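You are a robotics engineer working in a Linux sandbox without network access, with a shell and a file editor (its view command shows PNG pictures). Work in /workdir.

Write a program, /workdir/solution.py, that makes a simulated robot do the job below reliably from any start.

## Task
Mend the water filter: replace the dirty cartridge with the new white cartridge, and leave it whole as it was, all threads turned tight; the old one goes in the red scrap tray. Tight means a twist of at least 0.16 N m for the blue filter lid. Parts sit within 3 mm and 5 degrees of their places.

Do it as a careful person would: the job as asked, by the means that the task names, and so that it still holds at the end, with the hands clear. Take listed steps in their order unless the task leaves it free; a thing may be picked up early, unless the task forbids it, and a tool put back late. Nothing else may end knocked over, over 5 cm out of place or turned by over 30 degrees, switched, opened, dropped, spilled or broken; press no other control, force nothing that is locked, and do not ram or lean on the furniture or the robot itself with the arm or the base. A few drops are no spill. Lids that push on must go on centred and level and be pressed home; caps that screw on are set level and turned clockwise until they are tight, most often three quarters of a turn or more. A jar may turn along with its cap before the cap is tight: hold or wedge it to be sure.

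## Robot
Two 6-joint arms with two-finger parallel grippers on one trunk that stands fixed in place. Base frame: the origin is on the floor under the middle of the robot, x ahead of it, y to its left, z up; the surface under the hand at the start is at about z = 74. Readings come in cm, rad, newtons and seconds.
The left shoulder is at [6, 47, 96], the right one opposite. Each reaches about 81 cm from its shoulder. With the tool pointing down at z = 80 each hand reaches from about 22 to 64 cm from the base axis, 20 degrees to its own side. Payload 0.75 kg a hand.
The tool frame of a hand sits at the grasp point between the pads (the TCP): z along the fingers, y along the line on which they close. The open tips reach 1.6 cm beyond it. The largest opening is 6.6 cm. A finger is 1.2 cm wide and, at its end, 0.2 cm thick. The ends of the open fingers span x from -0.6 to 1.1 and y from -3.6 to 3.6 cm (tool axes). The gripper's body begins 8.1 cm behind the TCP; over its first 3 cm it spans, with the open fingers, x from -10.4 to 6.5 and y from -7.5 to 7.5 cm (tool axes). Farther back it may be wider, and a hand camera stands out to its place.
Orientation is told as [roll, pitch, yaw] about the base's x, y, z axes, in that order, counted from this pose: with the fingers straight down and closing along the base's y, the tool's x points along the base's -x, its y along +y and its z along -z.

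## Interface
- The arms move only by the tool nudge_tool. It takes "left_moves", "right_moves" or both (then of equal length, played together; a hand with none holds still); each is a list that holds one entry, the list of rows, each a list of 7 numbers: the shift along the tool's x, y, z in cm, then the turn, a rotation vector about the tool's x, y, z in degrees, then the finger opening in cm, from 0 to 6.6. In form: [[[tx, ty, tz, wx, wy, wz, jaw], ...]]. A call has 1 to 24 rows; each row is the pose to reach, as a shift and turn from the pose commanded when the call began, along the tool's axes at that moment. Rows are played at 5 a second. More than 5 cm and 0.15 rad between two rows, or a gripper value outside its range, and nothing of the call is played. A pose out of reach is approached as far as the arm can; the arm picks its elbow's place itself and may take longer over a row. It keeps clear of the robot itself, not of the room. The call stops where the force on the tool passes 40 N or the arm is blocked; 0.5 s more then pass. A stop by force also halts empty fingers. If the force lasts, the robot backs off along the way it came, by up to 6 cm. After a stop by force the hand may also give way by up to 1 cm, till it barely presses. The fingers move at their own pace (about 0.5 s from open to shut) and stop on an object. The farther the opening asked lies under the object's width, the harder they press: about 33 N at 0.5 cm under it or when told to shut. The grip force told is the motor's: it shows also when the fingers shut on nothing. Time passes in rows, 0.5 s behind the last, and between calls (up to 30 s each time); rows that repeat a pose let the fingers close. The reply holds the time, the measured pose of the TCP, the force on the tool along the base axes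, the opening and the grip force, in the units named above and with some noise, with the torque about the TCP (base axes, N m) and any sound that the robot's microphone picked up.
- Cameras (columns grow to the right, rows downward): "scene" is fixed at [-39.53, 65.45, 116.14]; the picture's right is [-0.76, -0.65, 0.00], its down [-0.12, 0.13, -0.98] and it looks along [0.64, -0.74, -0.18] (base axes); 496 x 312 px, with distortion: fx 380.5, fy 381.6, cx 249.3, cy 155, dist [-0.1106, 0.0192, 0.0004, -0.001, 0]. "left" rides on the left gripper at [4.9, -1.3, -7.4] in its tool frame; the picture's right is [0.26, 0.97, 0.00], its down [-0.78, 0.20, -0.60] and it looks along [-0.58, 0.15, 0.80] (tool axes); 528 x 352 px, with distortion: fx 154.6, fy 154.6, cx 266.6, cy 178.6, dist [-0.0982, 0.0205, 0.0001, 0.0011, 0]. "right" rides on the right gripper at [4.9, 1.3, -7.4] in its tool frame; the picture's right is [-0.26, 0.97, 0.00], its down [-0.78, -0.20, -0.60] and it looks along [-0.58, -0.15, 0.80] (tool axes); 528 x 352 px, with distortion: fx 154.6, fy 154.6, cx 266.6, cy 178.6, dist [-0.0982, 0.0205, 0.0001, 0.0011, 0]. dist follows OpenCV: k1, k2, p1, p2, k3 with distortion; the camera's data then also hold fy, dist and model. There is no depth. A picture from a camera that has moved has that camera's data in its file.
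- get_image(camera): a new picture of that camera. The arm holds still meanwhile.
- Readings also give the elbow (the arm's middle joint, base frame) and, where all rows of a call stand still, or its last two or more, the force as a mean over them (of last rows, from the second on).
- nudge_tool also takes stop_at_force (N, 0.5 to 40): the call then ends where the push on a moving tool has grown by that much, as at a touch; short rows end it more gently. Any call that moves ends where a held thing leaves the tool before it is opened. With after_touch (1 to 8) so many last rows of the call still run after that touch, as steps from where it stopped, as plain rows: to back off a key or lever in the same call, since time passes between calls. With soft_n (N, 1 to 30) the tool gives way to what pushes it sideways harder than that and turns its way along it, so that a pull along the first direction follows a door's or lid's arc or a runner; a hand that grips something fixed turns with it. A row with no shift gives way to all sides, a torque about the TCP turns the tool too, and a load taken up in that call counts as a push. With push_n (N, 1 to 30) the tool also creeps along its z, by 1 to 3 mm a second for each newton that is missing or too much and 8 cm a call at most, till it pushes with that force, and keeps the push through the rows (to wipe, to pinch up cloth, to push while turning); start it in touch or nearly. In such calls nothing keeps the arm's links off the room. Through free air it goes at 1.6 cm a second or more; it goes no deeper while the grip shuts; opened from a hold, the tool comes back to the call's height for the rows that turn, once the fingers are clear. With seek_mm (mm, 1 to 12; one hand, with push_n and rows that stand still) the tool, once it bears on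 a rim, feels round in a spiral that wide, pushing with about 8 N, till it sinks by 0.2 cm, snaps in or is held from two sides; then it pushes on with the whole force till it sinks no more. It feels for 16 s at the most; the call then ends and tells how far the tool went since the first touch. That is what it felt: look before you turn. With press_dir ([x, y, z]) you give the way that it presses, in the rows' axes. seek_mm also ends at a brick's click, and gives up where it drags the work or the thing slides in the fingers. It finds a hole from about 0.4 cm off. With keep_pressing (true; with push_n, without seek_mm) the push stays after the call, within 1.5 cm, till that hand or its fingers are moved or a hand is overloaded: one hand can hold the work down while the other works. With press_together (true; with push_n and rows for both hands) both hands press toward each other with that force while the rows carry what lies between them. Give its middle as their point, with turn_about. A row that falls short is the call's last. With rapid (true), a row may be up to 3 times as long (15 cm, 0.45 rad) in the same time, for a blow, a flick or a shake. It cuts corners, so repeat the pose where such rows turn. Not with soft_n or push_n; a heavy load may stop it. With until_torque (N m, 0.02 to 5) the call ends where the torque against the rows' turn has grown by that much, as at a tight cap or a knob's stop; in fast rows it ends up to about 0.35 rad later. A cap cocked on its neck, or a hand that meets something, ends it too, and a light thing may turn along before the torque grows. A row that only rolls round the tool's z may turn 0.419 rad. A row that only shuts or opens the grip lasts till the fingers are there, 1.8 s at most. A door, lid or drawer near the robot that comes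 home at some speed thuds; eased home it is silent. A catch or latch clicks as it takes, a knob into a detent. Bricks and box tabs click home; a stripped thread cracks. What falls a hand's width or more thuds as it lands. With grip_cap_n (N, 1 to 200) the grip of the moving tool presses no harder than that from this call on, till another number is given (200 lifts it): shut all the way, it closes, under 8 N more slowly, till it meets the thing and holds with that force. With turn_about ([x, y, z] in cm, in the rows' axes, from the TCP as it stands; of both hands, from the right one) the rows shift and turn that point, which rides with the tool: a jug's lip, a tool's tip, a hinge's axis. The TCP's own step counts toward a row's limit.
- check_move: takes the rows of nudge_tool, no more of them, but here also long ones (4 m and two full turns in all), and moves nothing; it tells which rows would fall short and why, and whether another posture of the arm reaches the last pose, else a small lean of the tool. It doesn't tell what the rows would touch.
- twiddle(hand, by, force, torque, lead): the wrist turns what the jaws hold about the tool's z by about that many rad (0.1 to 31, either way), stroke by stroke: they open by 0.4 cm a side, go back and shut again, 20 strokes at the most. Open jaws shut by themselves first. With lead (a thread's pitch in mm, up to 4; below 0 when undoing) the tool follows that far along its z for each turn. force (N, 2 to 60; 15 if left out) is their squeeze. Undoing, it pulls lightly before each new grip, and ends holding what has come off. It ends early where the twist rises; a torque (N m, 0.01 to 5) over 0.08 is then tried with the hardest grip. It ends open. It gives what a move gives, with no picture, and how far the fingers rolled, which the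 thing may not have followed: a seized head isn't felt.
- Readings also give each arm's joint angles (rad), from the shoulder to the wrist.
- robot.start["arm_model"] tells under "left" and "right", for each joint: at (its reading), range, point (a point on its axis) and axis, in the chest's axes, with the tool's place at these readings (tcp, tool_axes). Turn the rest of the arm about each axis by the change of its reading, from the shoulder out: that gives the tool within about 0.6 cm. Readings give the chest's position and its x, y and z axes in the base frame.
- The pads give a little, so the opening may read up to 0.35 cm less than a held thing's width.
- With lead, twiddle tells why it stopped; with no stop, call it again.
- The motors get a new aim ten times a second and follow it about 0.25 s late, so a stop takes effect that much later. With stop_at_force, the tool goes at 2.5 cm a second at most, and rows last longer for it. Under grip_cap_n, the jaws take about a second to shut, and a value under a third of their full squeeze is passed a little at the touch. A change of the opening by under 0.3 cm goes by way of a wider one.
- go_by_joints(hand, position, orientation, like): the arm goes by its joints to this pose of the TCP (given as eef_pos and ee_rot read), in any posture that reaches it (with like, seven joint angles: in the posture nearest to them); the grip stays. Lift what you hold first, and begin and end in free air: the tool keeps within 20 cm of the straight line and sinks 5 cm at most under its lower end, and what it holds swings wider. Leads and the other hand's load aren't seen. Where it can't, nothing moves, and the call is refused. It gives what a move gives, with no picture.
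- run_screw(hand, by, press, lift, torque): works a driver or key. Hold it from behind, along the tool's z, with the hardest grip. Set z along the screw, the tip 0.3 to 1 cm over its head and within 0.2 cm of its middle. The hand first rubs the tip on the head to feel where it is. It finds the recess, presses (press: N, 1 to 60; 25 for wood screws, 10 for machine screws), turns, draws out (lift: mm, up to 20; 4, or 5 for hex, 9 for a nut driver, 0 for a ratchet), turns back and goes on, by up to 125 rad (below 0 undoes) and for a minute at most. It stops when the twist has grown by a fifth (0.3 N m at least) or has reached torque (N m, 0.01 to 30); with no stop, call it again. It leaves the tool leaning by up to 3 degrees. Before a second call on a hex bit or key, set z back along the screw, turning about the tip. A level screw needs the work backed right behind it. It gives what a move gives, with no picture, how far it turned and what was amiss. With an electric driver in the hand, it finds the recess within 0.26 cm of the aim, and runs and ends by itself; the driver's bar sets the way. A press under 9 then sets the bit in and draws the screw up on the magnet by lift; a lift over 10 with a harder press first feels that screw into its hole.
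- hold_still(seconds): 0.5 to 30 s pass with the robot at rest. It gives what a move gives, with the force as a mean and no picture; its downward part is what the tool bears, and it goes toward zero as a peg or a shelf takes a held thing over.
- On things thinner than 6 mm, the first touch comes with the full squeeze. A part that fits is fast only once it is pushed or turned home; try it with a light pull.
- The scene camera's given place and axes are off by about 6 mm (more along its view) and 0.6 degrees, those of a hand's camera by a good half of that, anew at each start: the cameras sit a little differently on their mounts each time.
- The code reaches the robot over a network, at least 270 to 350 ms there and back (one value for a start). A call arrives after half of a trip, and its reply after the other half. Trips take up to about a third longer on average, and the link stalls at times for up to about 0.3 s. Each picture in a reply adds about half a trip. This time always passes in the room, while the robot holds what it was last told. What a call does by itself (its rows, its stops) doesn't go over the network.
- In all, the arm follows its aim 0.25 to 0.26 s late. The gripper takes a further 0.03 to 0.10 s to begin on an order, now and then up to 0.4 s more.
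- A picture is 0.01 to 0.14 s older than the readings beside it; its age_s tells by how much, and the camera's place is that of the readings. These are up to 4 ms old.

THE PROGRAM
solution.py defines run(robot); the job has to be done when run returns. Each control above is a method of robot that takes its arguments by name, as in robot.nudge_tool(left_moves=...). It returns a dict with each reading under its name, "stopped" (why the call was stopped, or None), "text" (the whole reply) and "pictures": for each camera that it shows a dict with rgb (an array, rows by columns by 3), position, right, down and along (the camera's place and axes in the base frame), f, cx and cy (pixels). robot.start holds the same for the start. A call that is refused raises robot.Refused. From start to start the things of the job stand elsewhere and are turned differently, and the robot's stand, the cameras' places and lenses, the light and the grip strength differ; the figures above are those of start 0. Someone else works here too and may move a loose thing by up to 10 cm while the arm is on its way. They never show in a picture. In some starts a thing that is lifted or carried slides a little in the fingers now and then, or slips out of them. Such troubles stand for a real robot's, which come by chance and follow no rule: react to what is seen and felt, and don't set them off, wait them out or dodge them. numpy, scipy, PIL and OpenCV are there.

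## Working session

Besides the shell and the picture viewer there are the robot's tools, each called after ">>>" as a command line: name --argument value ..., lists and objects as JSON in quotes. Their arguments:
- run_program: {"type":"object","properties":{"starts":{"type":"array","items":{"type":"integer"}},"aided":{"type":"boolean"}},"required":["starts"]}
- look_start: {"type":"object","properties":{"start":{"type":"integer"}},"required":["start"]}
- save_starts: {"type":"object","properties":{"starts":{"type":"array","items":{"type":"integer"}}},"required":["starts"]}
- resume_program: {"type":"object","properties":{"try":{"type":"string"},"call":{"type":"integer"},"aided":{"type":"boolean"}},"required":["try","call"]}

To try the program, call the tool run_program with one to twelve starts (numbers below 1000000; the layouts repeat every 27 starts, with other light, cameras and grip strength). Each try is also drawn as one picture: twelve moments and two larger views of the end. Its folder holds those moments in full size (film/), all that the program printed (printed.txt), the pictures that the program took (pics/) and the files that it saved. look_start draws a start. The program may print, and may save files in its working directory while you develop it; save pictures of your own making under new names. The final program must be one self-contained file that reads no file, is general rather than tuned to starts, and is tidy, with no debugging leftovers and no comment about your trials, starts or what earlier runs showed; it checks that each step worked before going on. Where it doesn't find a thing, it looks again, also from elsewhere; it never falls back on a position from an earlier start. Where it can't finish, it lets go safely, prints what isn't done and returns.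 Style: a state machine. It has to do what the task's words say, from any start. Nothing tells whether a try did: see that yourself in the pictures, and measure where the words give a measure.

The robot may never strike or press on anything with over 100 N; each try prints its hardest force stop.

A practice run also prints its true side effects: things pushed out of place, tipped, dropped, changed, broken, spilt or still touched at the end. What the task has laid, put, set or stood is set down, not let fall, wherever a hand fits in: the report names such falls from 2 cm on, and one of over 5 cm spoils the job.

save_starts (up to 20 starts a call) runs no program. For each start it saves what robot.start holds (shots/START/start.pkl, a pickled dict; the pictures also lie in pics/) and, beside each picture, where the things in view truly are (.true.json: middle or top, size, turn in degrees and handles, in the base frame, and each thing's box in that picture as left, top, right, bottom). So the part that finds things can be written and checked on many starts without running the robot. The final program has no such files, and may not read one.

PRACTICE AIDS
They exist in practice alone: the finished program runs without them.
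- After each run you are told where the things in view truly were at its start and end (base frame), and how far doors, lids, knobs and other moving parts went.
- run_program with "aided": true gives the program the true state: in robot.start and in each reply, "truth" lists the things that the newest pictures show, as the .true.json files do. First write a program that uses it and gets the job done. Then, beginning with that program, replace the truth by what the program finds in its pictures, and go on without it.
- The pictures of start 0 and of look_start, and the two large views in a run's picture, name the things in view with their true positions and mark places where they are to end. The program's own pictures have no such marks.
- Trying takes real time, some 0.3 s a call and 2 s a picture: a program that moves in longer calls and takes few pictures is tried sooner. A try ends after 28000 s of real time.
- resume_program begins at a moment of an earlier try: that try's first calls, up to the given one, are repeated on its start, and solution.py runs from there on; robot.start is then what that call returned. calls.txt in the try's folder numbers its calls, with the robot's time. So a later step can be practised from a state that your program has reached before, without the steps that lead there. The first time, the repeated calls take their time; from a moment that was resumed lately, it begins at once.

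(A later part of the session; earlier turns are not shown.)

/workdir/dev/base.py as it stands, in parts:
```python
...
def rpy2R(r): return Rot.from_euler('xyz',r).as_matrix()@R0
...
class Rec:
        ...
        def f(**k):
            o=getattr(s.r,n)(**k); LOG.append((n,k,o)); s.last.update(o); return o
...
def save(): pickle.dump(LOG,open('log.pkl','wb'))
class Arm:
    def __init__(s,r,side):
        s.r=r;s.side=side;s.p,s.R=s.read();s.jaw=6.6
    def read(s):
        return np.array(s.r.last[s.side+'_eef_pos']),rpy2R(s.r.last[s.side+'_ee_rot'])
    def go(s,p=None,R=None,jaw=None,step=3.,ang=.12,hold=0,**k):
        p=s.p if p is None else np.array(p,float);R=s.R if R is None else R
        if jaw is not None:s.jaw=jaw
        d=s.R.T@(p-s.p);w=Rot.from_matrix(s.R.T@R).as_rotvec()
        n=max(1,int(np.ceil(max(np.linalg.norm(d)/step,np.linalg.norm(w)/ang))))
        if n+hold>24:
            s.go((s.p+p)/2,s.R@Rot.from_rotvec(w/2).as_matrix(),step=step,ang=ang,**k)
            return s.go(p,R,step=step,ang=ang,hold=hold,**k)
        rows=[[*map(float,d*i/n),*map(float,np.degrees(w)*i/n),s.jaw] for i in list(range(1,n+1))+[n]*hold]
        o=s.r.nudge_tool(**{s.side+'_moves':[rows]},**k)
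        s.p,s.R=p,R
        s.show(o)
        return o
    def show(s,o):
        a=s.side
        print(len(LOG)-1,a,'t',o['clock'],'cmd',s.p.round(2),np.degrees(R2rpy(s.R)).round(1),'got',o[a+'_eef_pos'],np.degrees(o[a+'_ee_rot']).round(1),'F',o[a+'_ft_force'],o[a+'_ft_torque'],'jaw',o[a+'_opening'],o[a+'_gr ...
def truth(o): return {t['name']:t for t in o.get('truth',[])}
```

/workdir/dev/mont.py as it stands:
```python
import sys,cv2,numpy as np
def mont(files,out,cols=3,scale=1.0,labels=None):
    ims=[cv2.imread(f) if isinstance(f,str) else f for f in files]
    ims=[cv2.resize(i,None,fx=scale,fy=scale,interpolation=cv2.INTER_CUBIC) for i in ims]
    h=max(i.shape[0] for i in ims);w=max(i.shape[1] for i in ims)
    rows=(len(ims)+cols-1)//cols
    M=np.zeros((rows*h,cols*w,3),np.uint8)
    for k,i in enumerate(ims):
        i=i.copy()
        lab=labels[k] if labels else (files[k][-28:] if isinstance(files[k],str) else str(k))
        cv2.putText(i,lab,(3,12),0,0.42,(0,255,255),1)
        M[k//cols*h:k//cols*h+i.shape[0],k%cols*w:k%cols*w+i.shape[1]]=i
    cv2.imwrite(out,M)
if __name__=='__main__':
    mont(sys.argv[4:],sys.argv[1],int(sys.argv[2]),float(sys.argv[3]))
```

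View /workdir/runs/003_start0/film.png

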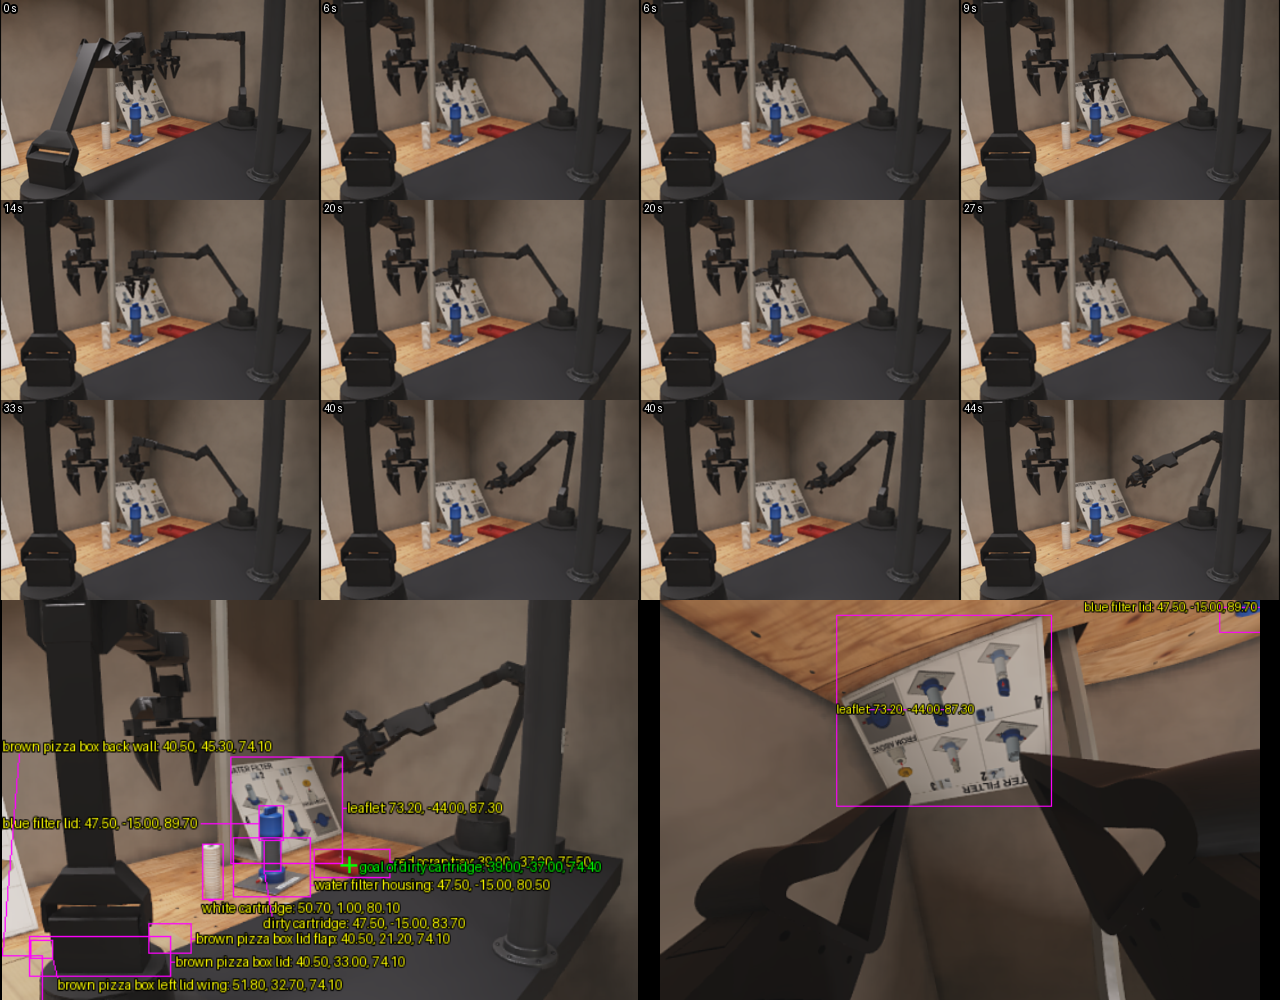

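```bash
cd /workdir; python3 dev/mont.py view/a.png 3 1.2 $(ls runs/003_start0/pics/*right.png | tail -n +2 | head -12)
```

```text
(no output)
```

View /workdir/view/a.png

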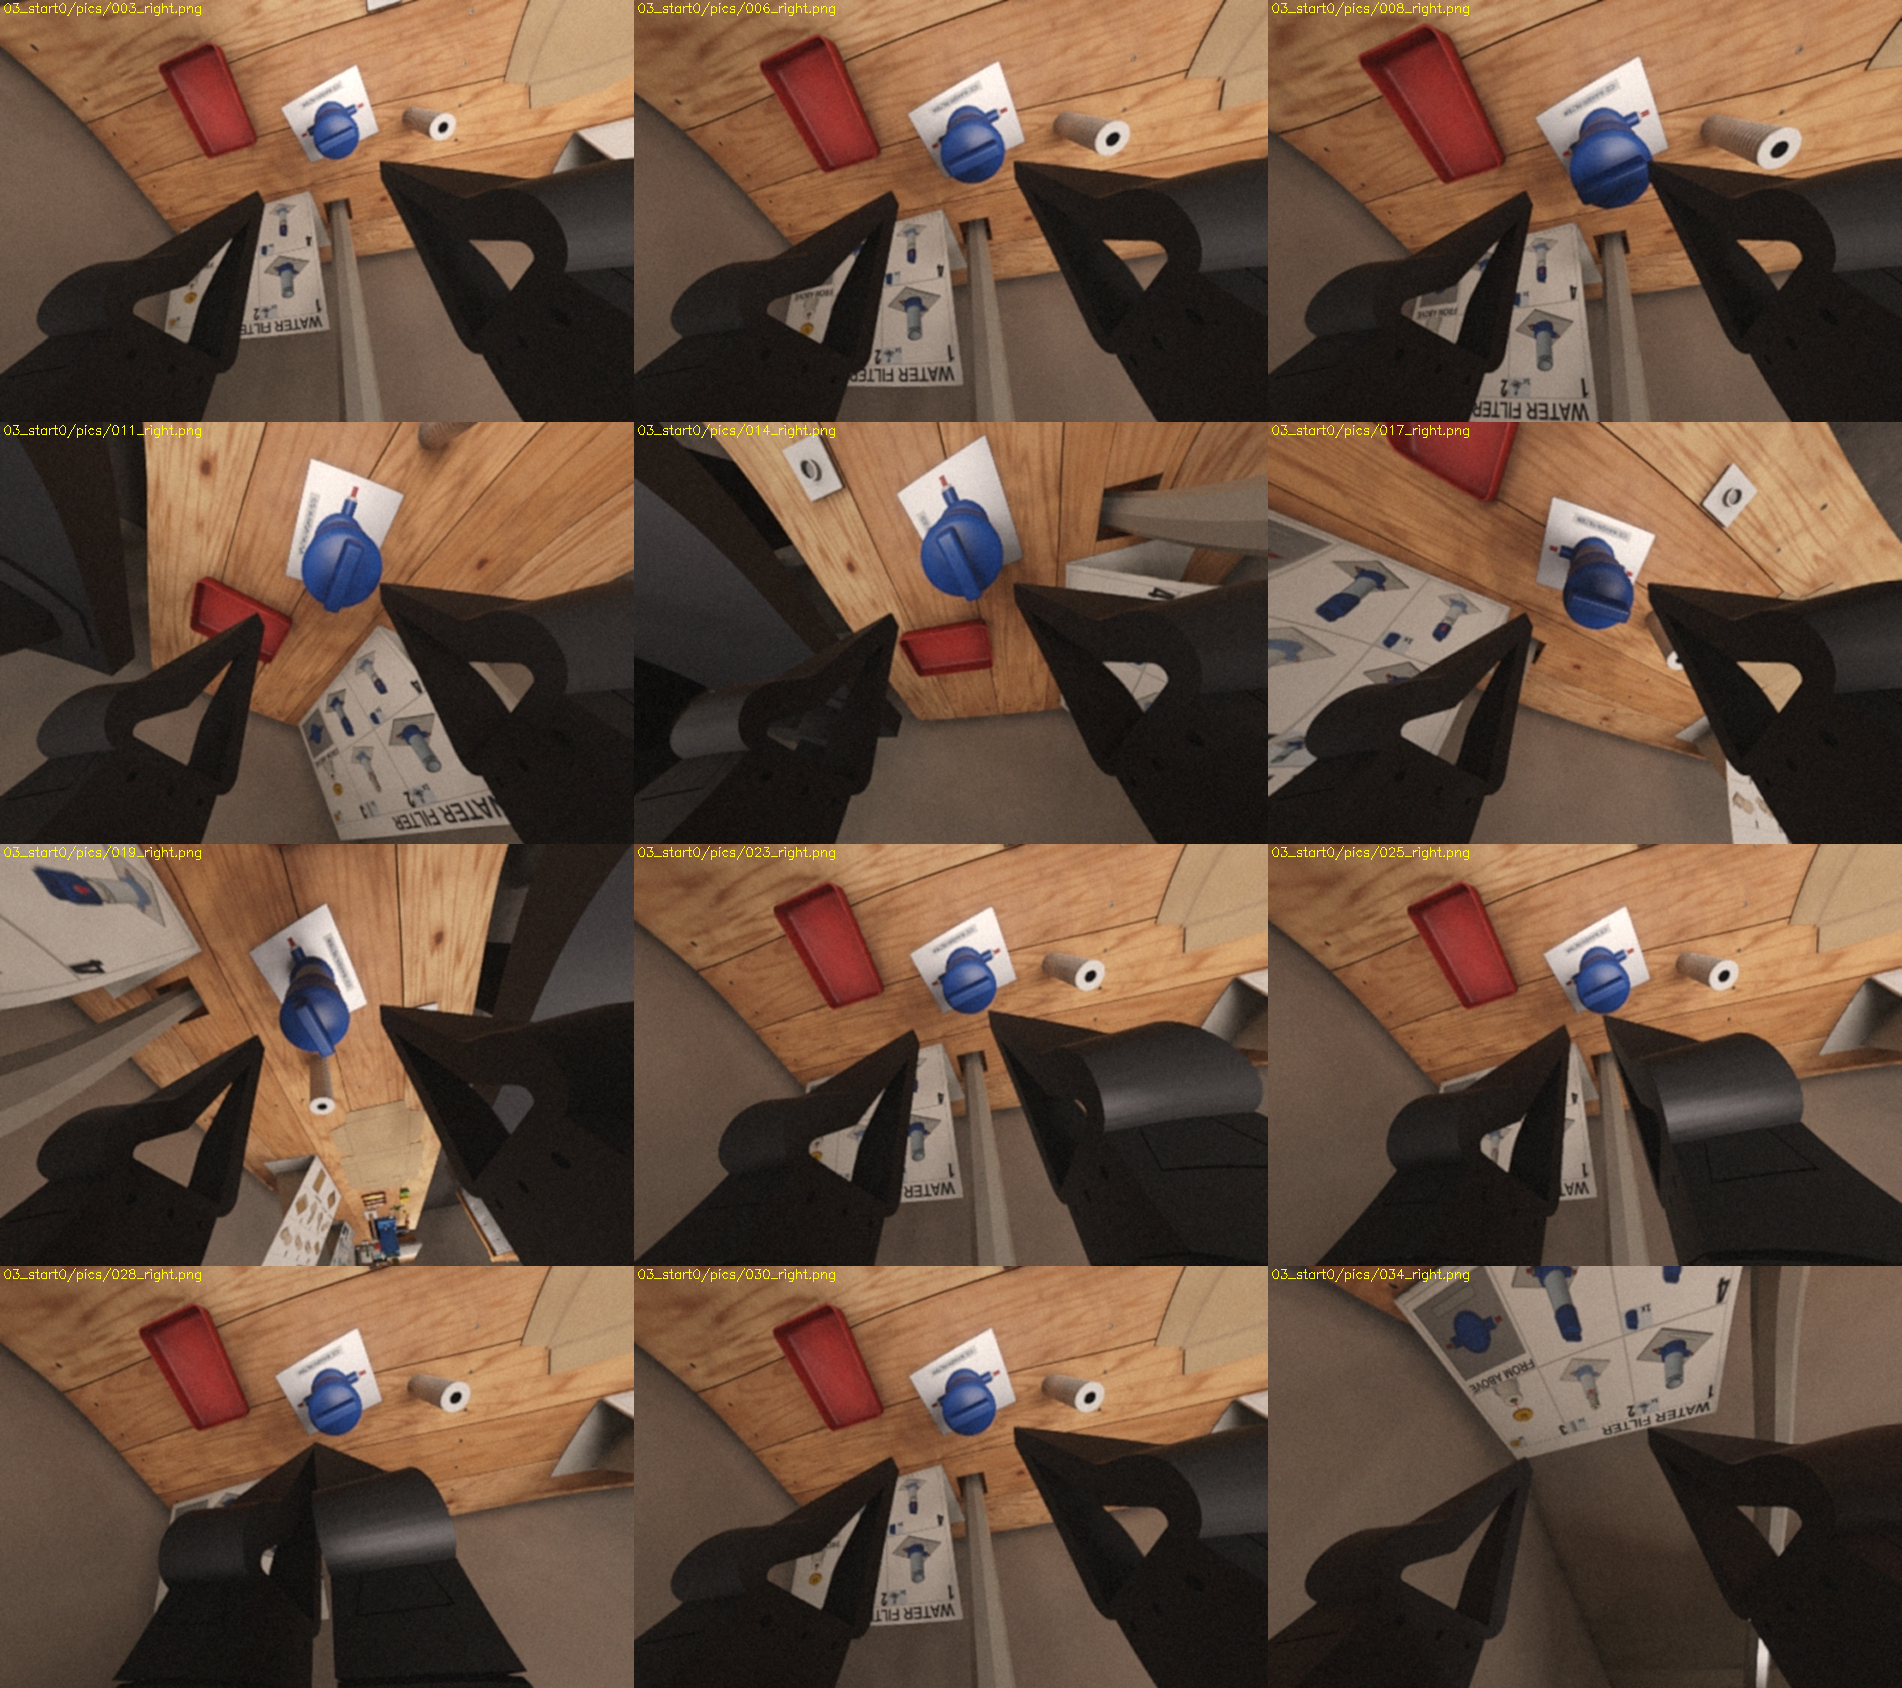

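```bash
cd /workdir; cat > dev/vis.py <<'E'
import numpy as np, cv2, pickle
from scipy.spatial.transform import Rotation as Rot
from scipy.optimize import least_squares
class Cam:
    def __init__(s,pic):
        s.rgb=np.ascontiguousarray(pic['rgb']);s.p=np.array(pic['position'],float)
        M=np.stack([pic['right'],pic['down'],pic['along']],1).astype(float)
        u,_,v=np.linalg.svd(M);s.R=u@v
        s.f=np.array([pic['f'],pic.get('fy',pic['f'])]);s.c=np.array([pic['cx'],pic['cy']]);s.d=np.array(pic.get('dist',np.zeros(5)),float)
        s.p0,s.R0=s.p.copy(),s.R.copy()
    def lens(s,Q):
        z=np.maximum(Q[...,2],1e-3);x=Q[...,0]/z;y=Q[...,1]/z;r2=x*x+y*y
        k1,k2,p1,p2,k3=s.d
        r2=np.minimum(r2,9)
        g=1+r2*(k1+r2*(k2+r2*k3))
        return np.stack([x*g+2*p1*x*y+p2*(r2+2*x*x),y*g+p1*(r2+2*y*y)+2*p2*x*y],-1)*s.f+s.c
    def proj(s,P,p=None,R=None):
        return s.lens((np.asarray(P,float)-(s.p if p is None else p))@(s.R if R is None else R))
    def rays(s,uv):
        t=(np.asarray(uv,float)-s.c)/s.f;q=t.copy()
        for _ in range(25):
            Q=np.concatenate([q,np.ones_like(q[...,:1])],-1)
            r2=(q*q).sum(-1,keepdims=True)
            q=q+(t-(s.lens(Q)-s.c)/s.f)/np.maximum(1+3*s.d[0]*r2+5*s.d[1]*r2*r2,.7)
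        return np.concatenate([q,np.ones_like(q[...,:1])],-1)
    def hit(s,uv,z):
        d=s.rays(uv)@s.R.T
        return s.p+d*((z-s.p[2])/d[...,2:3])
    def ortho(s,x0,x1,y0,y1,z=74,res=4):
        X,Y=np.meshgrid(np.arange(x0,x1,1/res),np.arange(y0,y1,1/res),indexing='ij')
        P=np.stack([X,Y,np.full_like(X,z)],-1)
        uv=np.clip(s.proj(P),-1e4,1e4).astype(np.float32)
        return cv2.remap(s.rgb,uv[...,0],uv[...,1],cv2.INTER_LINEAR),P
def load(run):
    L=pickle.load(open(f'{run}/log.pkl','rb'));out=[];last={}
    for i,(n,k,o) in enumerate(L):
        last.update(o)
        for c,p in o['pictures'].items():
            C=Cam(p);C.name=c;C.i=i;C.read=dict(last);C.truth={t['name']:t for t in o.get('truth',[])};out.append(C)
    return L,out
E
python3 - <<'E'
import sys;sys.path.insert(0,'dev')
from vis import *;from mont import mont
import json
L,C=load('runs/003_start0')
C=[c for c in C if c.name!='scene'][:9]
mont([c.ortho(15,85,-60,30,res=6)[0][...,::-1] for c in C],'view/a.png',3)
from base import rpy2R
for s in range(27):
    st=pickle.load(open(f'shots/{s}/start.pkl','rb'))
    row=[]
    for side in('left','right'):
        c=Cam(st['pictures'][side]);R=rpy2R(st[side+'_ee_rot']);p=np.array(st[side+'_eef_pos'])
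        row+=[(R.T@(c.p-p)).round(1),(R.T@c.R[:,2]).round(2),c.f[0]]
    print(s,*row,c.c,c.d,c.rgb.shape,st['pictures']['right']['model'],st['pictures']['scene']['f'])
E
```

```text
0 [ 4.7 -1.3 -7.3] [-0.58  0.15  0.8 ] 154.6 [ 4.9  1.3 -7.3] [-0.58 -0.15  0.8 ] 154.6 [266.6 178.6] [-0.0982  0.0205  0.0001  0.0011  0.    ] (352, 528, 3) radial 380.5
1 [ 4.8 -1.2 -7.4] [-0.58  0.15  0.8 ] 154.6 [ 4.9  1.2 -7.3] [-0.58 -0.15  0.8 ] 154.6 [266.6 178.6] [-0.0982  0.0205  0.0001  0.0011  0.    ] (352, 528, 3) radial 380.5
2 [ 4.8 -1.2 -7.4] [-0.57  0.15  0.8 ] 154.6 [ 4.8  1.2 -7.3] [-0.57 -0.15  0.8 ] 154.6 [266.6 178.6] [-0.0982  0.0205  0.0001  0.0011  0.    ] (352, 528, 3) radial 380.5
3 [ 4.9 -1.2 -7.3] [-0.58  0.15  0.8 ] 154.6 [ 4.8  1.3 -7.4] [-0.58 -0.15  0.8 ] 154.6 [266.6 178.6] [-0.0982  0.0205  0.0001  0.0011  0.    ] (352, 528, 3) radial 380.5
4 [ 4.9 -1.4 -7.3] [-0.58  0.15  0.8 ] 154.6 [ 4.9  1.3 -7.3] [-0.58 -0.15  0.8 ] 154.6 [266.6 178.6] [-0.0982  0.0205  0.0001  0.0011  0.    ] (352, 528, 3) radial 380.5
5 [ 4.8 -1.4 -7.4] [-0.58  0.15  0.8 ] 154.6 [ 4.9  1.3 -7.4] [-0.58 -0.15  0.8 ] 154.6 [266.6 178.6] [-0.0982  0.0205  0.0001  0.0011  0.    ] (352, 528, 3) radial 380.5
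6 [ 5.  -1.2 -7.3] [-0.58  0.16  0.8 ] 154.6 [ 4.8  1.3 -7.3] [-0.58 -0.15  0.8 ] 154.6 [266.6 178.6] [-0.0982  0.0205  0.0001  0.0011  0.    ] (352, 528, 3) radial 380.5
7 [ 4.9 -1.2 -7.3] [-0.58  0.16  0.8 ] 154.6 [ 4.8  1.3 -7.3] [-0.58 -0.15  0.8 ] 154.6 [266.6 178.6] [-0.0982  0.0205  0.0001  0.0011  0.    ] (352, 528, 3) radial 380.5
8 [ 4.8 -1.3 -7.4] [-0.58  0.15  0.8 ] 154.6 [ 4.9  1.3 -7.3] [-0.58 -0.15  0.8 ] 154.6 [266.6 178.6] [-0.0982  0.0205  0.0001  0.0011  0.    ] (352, 528, 3) radial 380.5
9 [ 4.8 -1.4 -7.4] [-0.58  0.15  0.8 ] 154.6 [ 4.9  1.3 -7.3] [-0.58 -0.15  0.8 ] 154.6 [266.6 178.6] [-0.0982  0.0205  0.0001  0.0011  0.    ] (352, 528, 3) radial 251.4
10 [ 4.9 -1.2 -7.3] [-0.58  0.15  0.8 ] 154.6 [ 4.8  1.3 -7.3] [-0.58 -0.15  0.8 ] 154.6 [266.6 178.6] [-0.0982  0.0205  0.0001  0.0011  0.    ] (352, 528, 3) radial 349.1
11 [ 4.8 -1.3 -7.4] [-0.58  0.15  0.8 ] 154.6 [ 4.9  1.3 -7.4] [-0.58 -0.15  0.8 ] 154.6 [266.6 178.6] [-0.0982  0.0205  0.0001  0.0011  0.    ] (352, 528, 3) radial 380.5
12 [ 4.9 -1.4 -7.3] [-0.58  0.15  0.8 ] 154.6 [ 4.9  1.3 -7.3] [-0.58 -0.15  0.8 ] 154.6 [266.6 178.6] [-0.0982  0.0205  0.0001  0.0011  0.    ] (352, 528, 3) radial 380.5
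13 [ 4.8 -1.3 -7.3] [-0.58  0.15  0.8 ] 154.6 [ 4.9  1.3 -7.3] [-0.58 -0.15  0.8 ] 154.6 [266.6 178.6] [-0.0982  0.0205  0.0001  0.0011  0.    ] (352, 528, 3) radial 380.5
14 [ 4.9 -1.2 -7.4] [-0.58  0.15  0.8 ] 154.6 [ 4.8  1.3 -7.4] [-0.58 -0.15  0.8 ] 154.6 [266.6 178.6] [-0.0982  0.0205  0.0001  0.0011  0.    ] (352, 528, 3) radial 380.5
15 [ 4.8 -1.3 -7.4] [-0.58  0.15  0.8 ] 154.6 [ 4.9  1.3 -7.4] [-0.58 -0.15  0.8 ] 154.6 [266.6 178.6] [-0.0982  0.0205  0.0001  0.0011  0.    ] (352, 528, 3) radial 380.5
16 [ 4.7 -1.3 -7.3] [-0.58  0.15  0.8 ] 154.6 [ 4.9  1.2 -7.3] [-0.58 -0.15  0.8 ] 154.6 [266.6 178.6] [-0.0982  0.0205  0.0001  0.0011  0.    ] (352, 528, 3) radial 380.5
17 [ 4.8 -1.2 -7.4] [-0.58  0.15  0.8 ] 154.6 [ 4.8  1.3 -7.4] [-0.58 -0.15  0.8 ] 154.6 [266.6 178.6] [-0.0982  0.0205  0.0001  0.0011  0.    ] (352, 528, 3) radial 380.5
18 [ 4.9 -1.4 -7.4] [-0.58  0.15  0.8 ] 154.6 [ 4.9  1.3 -7.4] [-0.58 -0.15  0.8 ] 154.6 [266.6 178.6] [-0.0982  0.0205  0.0001  0.0011  0.    ] (352, 528, 3) radial 380.5
19 [ 4.8 -1.2 -7.4] [-0.58  0.15  0.8 ] 154.6 [ 4.8  1.2 -7.3] [-0.58 -0.15  0.8 ] 154.6 [266.6 178.6] [-0.0982  0.0205  0.0001  0.0011  0.    ] (352, 528, 3) radial 380.5
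20 [ 4.8 -1.3 -7.3] [-0.58  0.15  0.8 ] 154.6 [ 4.8  1.2 -7.3] [-0.58 -0.15  0.8 ] 154.6 [266.6 178.6] [-0.0982  0.0205  0.0001  0.0011  0.    ] (352, 528, 3) radial 364.7
21 [ 4.9 -1.4 -7.3] [-0.58  0.15  0.8 ] 154.6 [ 4.9  1.3 -7.4] [-0.58 -0.15  0.8 ] 154.6 [266.6 178.6] [-0.0982  0.0205  0.0001  0.0011  0.    ] (352, 528, 3) radial 372.6
22 [ 4.8 -1.4 -7.4] [-0.58  0.15  0.8 ] 154.6 [ 4.9  1.3 -7.4] [-0.58 -0.15  0.8 ] 154.6 [266.6 178.6] [-0.0982  0.0205  0.0001  0.0011  0.    ] (352, 528, 3) radial 380.5
23 [ 4.8 -1.4 -7.3] [-0.58  0.15  0.8 ] 154.6 [ 4.9  1.3 -7.4] [-0.58 -0.15  0.8 ] 154.6 [266.6 178.6] [-0.0982  0.0205  0.0001  0.0011  0.    ] (352, 528, 3) radial 380.5
24 [ 4.9 -1.2 -7.4] [-0.58  0.15  0.8 ] 154.6 [ 4.8  1.3 -7.4] [-0.58 -0.15  0.8 ] 154.6 [266.6 178.6] [-0.0982  0.0205  0.0001  0.0011  0.    ] (352, 528, 3) radial 274.4
25 [ 5.  -1.3 -7.4] [-0.58  0.15  0.8 ] 154.6 [ 4.8  1.3 -7.3] [-0.58 -0.15  0.8 ] 154.6 [266.6 178.6] [-0.0982  0.0205  0.0001  0.0011  0.    ] (352, 528, 3) radial 380.5
26 [ 4.8 -1.3 -7.4] [-0.58  0.15  0.8 ] 154.6 [ 4.9  1.2 -7.4] [-0.58 -0.15  0.8 ] 154.6 [266.6 178.6] [-0.0982  0.0205  0.0001  0.0011  0.    ] (352, 528, 3) radial 380.5
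```

View /workdir/view/a.png

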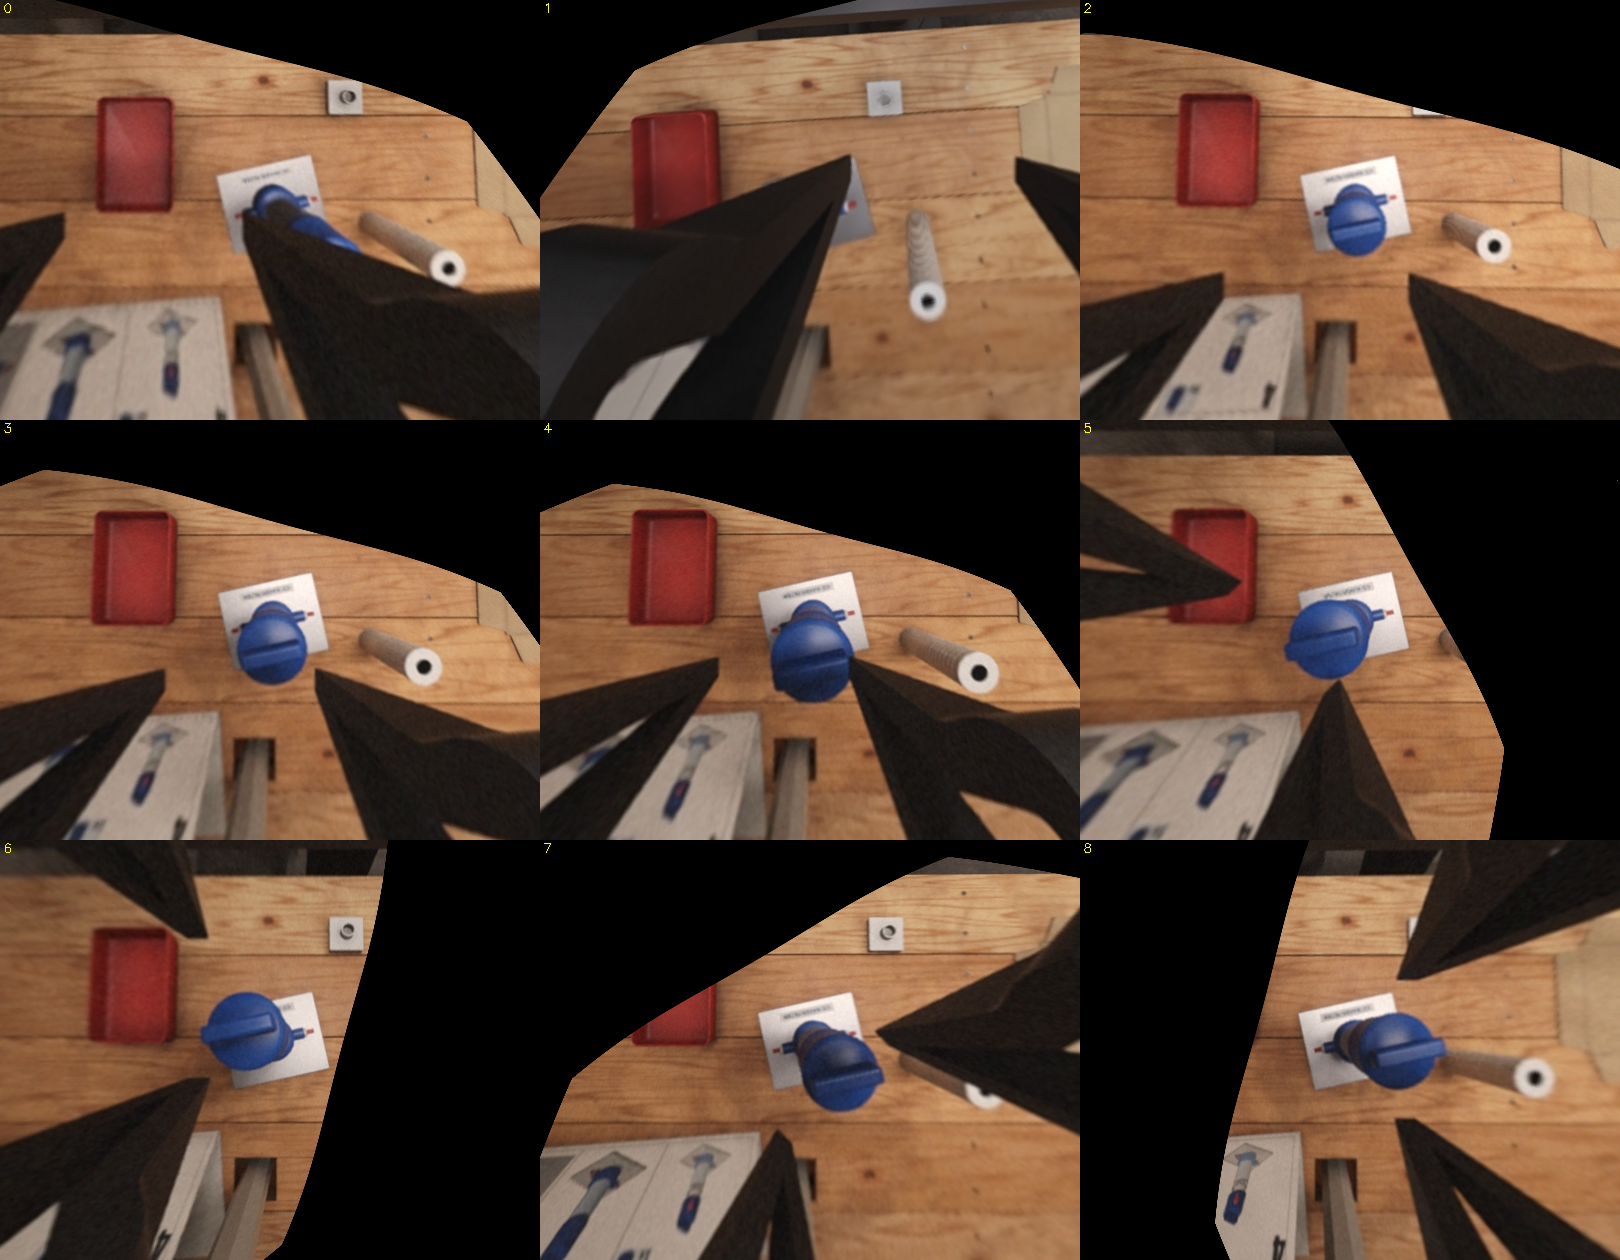

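```bash
cd /workdir; cat >> dev/base.py <<'E'
class Kin:
    def __init__(s,start,side):
        m=start['arm_model'][side];s.idx=[i for i,a in enumerate(m['axis']) if np.linalg.norm(a)>.5]
        c=np.array(start['chest position'])
        s.at=np.array(m['at'])[s.idx];s.pt=np.array(m['point'])[s.idx]+c;s.ax=np.array(m['axis'])[s.idx];s.ax/=np.linalg.norm(s.ax,axis=1)[:,None]
        s.tcp=np.array(m['tcp'])+c;s.R=Rot.from_matrix(np.array(m['tool_axes']).T).as_matrix();s.range=np.array(m['range'])[s.idx]
    def fk(s,q,jac=False):
        R=np.eye(3);t=np.zeros(3);A=[];P=[]
        for a,p,M in zip(s.ax,s.pt,Rot.from_rotvec(s.ax*(q-s.at)[:,None]).as_matrix()):
            A.append(R@a);P.append(R@p+t);t=t+R@(p-M@p);R=R@M
        p=R@s.tcp+t
        if jac: return p,R@s.R,np.vstack([np.cross(A,p-np.array(P)).T,np.array(A).T])
        return p,R@s.R
    def ik(s,p,R,q):
        q=np.array(q,float)
        for _ in range(40):
            a,B,J=s.fk(q,True);e=np.r_[p-a,20*Rot.from_matrix(R@B.T).as_rotvec()];J[3:]*=20
            if np.abs(e).max()<1e-4:break
            q+=np.clip(np.linalg.solve(J.T@J+.1*np.eye(6),J.T@e),-.3,.3)
        return q
E
sed -i 's/        s.show(o)$/        o["cmd"]=(s.side,s.p.copy(),s.R.copy()); s.verbose and s.show(o)/; s/^class Arm:/class Arm:\n    verbose=True/' dev/base.py
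cat > dev/e2.py <<'E'
def run(robot):
    r=Rec(robot);Arm.verbose=False
    try:
        T=truth(r.start); h=np.array(T['blue filter lid']['centre'])
        L=Arm(r,'left');A=Arm(r,'right')
        for p,e in (([40,10,103],[0,-.3,-.5]),([48,14,98],[0,-.6,-.8]),([40,12,96],[0,-.8,-.8]),([30,24,106],[0,0,0])):
            L.go(p,rpy2R(e),hold=2);r.get_image(camera='left')
        x,y=h[:2]
        for p,e in (([40,-30,105],[0,-.3,.5]),([32,-8,104],[0,-.3,.5]),([50,-12,104],[0,-.5,.7]),([50,-25,102],[0,-.2,0]),([x-1,y-1,100],[0,0,0]),([x-1,y-1,99],[0,0,-1.5]),([x-1,y-1,99],[0,0,0]),([x-1,y-1,99],[0,0,1.5]),([x-1,y-1,99],[0,0,.7]),([x,y,100],[0,-.5,.7]),([x,y,104],[0,-.5,.7]),([x,y,100],[0,-.5,.7]),([x+3,y-3,100],[0,-.5,.7]),([x,y,100],[0,-.5,.7]),([x-3,y+3,100],[0,-.5,.7]),([x,y,100],[0,-.5,.7])):
            A.go(p,rpy2R(e),hold=2);r.get_image(camera='right')
        A.go([40,-20,102],rpy2R([0,0,0]),hold=2)
        for j in (3.6,1.2,0,6.6):
            A.go(jaw=j,hold=2); o=r.get_image(camera='right')
        K=Kin(r.start,'right');q0=K.ik(A.p,A.R,np.array(r.last['right_joint angles'])[K.idx])
        for d in [3,3,3,2.7,2.4,2.1,1.8,1.5,1.2,.9,.5,0,0,0,.3,.6,.9,1.2,1.5,1.8,2.2,2.2,-2,-2]:
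            A.go(*K.fk(q0+np.radians(d)))
        for t in (1,2,5,10): r.hold_still(seconds=t)['cmd']=('right',A.p,A.R)
    finally: save()
E
cat dev/base.py dev/e2.py > solution.py
```

```text
(no output)
```

>>> run_program --starts '[3,7,11]' --aided true

```text
start 3: the program ran to its end; ended at 118 s after 77 calls; force stops 0; side effects: none; picture: runs/004_start3/film.png
truly, at the start (base frame, cm): water filter housing middle [31.3, -19.4, 80.5], turned -99.0 degrees; white cartridge middle [37.4, 2.9, 80.1], turned 154.0 degrees; blue filter lid middle [31.3, -19.4, 89.7], turned -99.0 degrees; dirty cartridge middle [31.3, -19.4, 83.7], turned -99.0 degrees; scrap tray top [39.0, -37.0, 74.4], turned -90.0 degrees; cap holder middle [30.0, -3.0, 75.1], turned -90.0 degrees; brown pizza box lid flap middle [40.5, 21.2, 74.1], turned to 0.0 degrees (shut 90.0, open 0.0); red scrap tray middle [39.0, -37.0, 75.5], turned -90.0 degrees; leaflet middle [66.4, -44.8, 87.3], turned -93.0 degrees; brown pizza box right lid wing middle [29.2, 32.7, 74.1], turned to 0.0 degrees (shut 90.0, open 0.0)
truly, at the end (base frame, cm): water filter housing middle [31.3, -19.4, 80.5], turned -99.0 degrees; white cartridge middle [37.4, 2.9, 80.1], turned 154.0 degrees; blue filter lid middle [31.3, -19.4, 89.7], turned -99.0 degrees; dirty cartridge middle [31.3, -19.4, 83.7], turned -99.0 degrees; scrap tray top [39.0, -37.0, 74.4], turned -90.0 degrees; red scrap tray middle [39.0, -37.0, 75.5], turned -90.0 degrees; brown pizza box right lid wing middle [29.2, 32.7, 74.1], turned to 0.0 degrees (shut 90.0, open 0.0); brown pizza box lid flap middle [40.5, 21.2, 74.1], turned to 0.0 degrees (shut 90.0, open 0.0); brown pizza box lid middle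 [40.5, 33.0, 74.1], turned to 0.0 degrees (shut 90.0, open 0.0); cap holder middle [30.0, -3.0, 75.1], turned -90.0 degrees; brown pizza box right back ear middle [28.2, 45.4, 74.1], turned to 0.0 degrees (shut 90.0, open 0.0); leaflet middle [66.4, -44.8, 87.3], turned -93.0 degrees; brown pizza box left lid wing middle [51.8, 32.7, 74.1], turned to 0.0 degrees (shut 90.0, open 0.0); brown pizza box back wall middle [40.5, 45.3, 74.1], turned to -0.0 degrees (shut 90.0, open 0.0)
truly, parts that move: brown pizza box lid flap turns from 90 (shut) to 0 (open) degrees: 0 at the start, 0 to 0 on the way, 0 at the end; brown pizza box right lid wing turns from 90 (shut) to 0 (open) degrees: 0 at the start, 0 to 0 on the way, 0 at the end; brown pizza box lid turns from 90 (shut) to 0 (open) degrees: 0 at the start, 0 to 0 on the way, 0 at the end; brown pizza box left lid wing turns from 90 (shut) to 0 (open) degrees: 0 at the start, 0 to 0 on the way, 0 at the end; brown pizza box left back ear turns from 90 (shut) to 0 (open) degrees: 0 at the start, 0 to 0 on the way, 0 at the end; brown pizza box back wall turns from 90 (shut) to 0 (open) degrees: -0 at the start, -0 to -0 on the way, -0 at the end; brown pizza box right back ear turns from 90 (shut) to 0 (open) degrees: 0 at the start, 0 to 0 on the way, 0 at the end

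start 7: the program ran to its end; ended at 120 s after 77 calls; force stops 0; side effects: none; picture: runs/004_start7/film.png
truly, at the start (base frame, cm): water filter housing middle [48.3, -12.0, 80.5], turned -98.0 degrees; white cartridge middle [58.2, 6.7, 80.1], turned -96.0 degrees; blue filter lid middle [48.3, -12.0, 89.7], turned -98.0 degrees; dirty cartridge middle [48.3, -12.0, 83.7], turned -98.0 degrees; scrap tray top [54.0, -32.0, 74.4], turned -90.0 degrees; cap holder middle [45.0, 2.0, 75.1], turned -90.0 degrees
truly, at the end (base frame, cm): water filter housing middle [48.3, -12.0, 80.5], turned -98.0 degrees; white cartridge middle [58.2, 6.7, 80.1], turned -96.0 degrees; blue filter lid middle [48.3, -12.0, 89.7], turned -98.0 degrees; dirty cartridge middle [48.3, -12.0, 83.7], turned -98.0 degrees; scrap tray top [54.0, -32.0, 74.4], turned -90.0 degrees; red scrap tray middle [54.0, -32.0, 75.5], turned -90.0 degrees; cap holder middle [45.0, 2.0, 75.1], turned -90.0 degrees; brown pizza box right lid wing middle [44.2, 37.7, 74.1], turned to 0.0 degrees (shut 90.0, open 0.0); brown pizza box lid flap middle [55.5, 26.2, 74.1], turned to 0.0 degrees (shut 90.0, open 0.0); brown pizza box lid middle [55.5, 38.0, 74.1], turned to 0.0 degrees (shut 90.0, open 0.0); brown pizza box right back ear middle [43.2, 50.4, 74.1], turned to 0.0 degrees (shut 90.0, open 0.0)
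truly, parts that move: brown pizza box lid flap turns from 90 (shut) to 0 (open) degrees: 0 at the start, 0 to 0 on the way, 0 at the end; brown pizza box right lid wing turns from 90 (shut) to 0 (open) degrees: 0 at the start, 0 to 0 on the way, 0 at the end; brown pizza box lid turns from 90 (shut) to 0 (open) degrees: 0 at the start, 0 to 0 on the way, 0 at the end; brown pizza box left lid wing turns from 90 (shut) to 0 (open) degrees: 0 at the start, 0 to 0 on the way, 0 at the end; brown pizza box right back ear turns from 90 (shut) to 0 (open) degrees: 0 at the start, 0 to 0 on the way, 0 at the end; brown pizza box back wall turns from 90 (shut) to 0 (open) degrees: -0 at the start, -0 to -0 on the way, -0 at the end

start 11: the program ran to its end; ended at 117 s after 77 calls; force stops 0; side effects: none; picture: runs/004_start11/film.png
truly, at the start (base frame, cm): water filter housing middle [42.9, -9.7, 80.5], turned -81.0 degrees; white cartridge middle [47.8, 4.6, 80.1], turned -99.0 degrees; blue filter lid middle [42.9, -9.7, 89.7], turned -81.0 degrees; dirty cartridge middle [42.9, -9.7, 83.7], turned -81.0 degrees; scrap tray top [39.0, -32.0, 74.4], turned -90.0 degrees; red scrap tray middle [39.0, -32.0, 75.5], turned -90.0 degrees; leaflet middle [62.9, -39.1, 87.3], turned -89.0 degrees; cap holder middle [30.0, 2.0, 75.1], turned -90.0 degrees; brown pizza box lid flap middle [40.5, 26.2, 74.1], turned to 0.0 degrees (shut 90.0, open 0.0)
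truly, at the end (base frame, cm): water filter housing middle [42.9, -9.7, 80.5], turned -81.0 degrees; white cartridge middle [47.8, 4.6, 80.1], turned -99.0 degrees; blue filter lid middle [42.9, -9.7, 89.7], turned -81.0 degrees; dirty cartridge middle [42.9, -9.7, 83.7], turned -81.0 degrees; scrap tray top [39.0, -32.0, 74.4], turned -90.0 degrees; red scrap tray middle [39.0, -32.0, 75.5], turned -90.0 degrees; brown pizza box lid flap middle [40.5, 26.2, 74.1], turned to 0.0 degrees (shut 90.0, open 0.0); leaflet middle [62.9, -39.1, 87.3], turned -89.0 degrees; brown pizza box right lid wing middle [29.2, 37.7, 74.1], turned to 0.0 degrees (shut 90.0, open 0.0); brown pizza box lid middle [40.5, 38.0, 74.1], turned to 0.0 degrees (shut 90.0, open 0.0); cap holder middle [30.0, 2.0, 75.1], turned -90.0 degrees; brown pizza box left lid wing middle [51.8, 37.7, 74.1], turned to 0.0 degrees (shut 90.0, open 0.0); brown pizza box right back ear middle [28.2, 50.4, 74.1], turned to 0.0 degrees (shut 90.0, open 0.0); brown pizza box back wall middle [40.5, 50.3, 74.1], turned to -0.0 degrees (shut 90.0, open 0.0)
truly, parts that move: brown pizza box lid flap turns from 90 (shut) to 0 (open) degrees: 0 at the start, 0 to 0 on the way, 0 at the end; brown pizza box lid turns from 90 (shut) to 0 (open) degrees: 0 at the start, 0 to 0 on the way, 0 at the end; brown pizza box right lid wing turns from 90 (shut) to 0 (open) degrees: 0 at the start, 0 to 0 on the way, 0 at the end; brown pizza box left lid wing turns from 90 (shut) to 0 (open) degrees: 0 at the start, 0 to 0 on the way, 0 at the end; brown pizza box left back ear turns from 90 (shut) to 0 (open) degrees: 0 at the start, 0 to 0 on the way, 0 at the end; brown pizza box back wall turns from 90 (shut) to 0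 (open) degrees: -0 at the start, -0 to -0 on the way, -0 at the end; brown pizza box right back ear turns from 90 (shut) to 0 (open) degrees: 0 at the start, 0 to 0 on the way, 0 at the end
```

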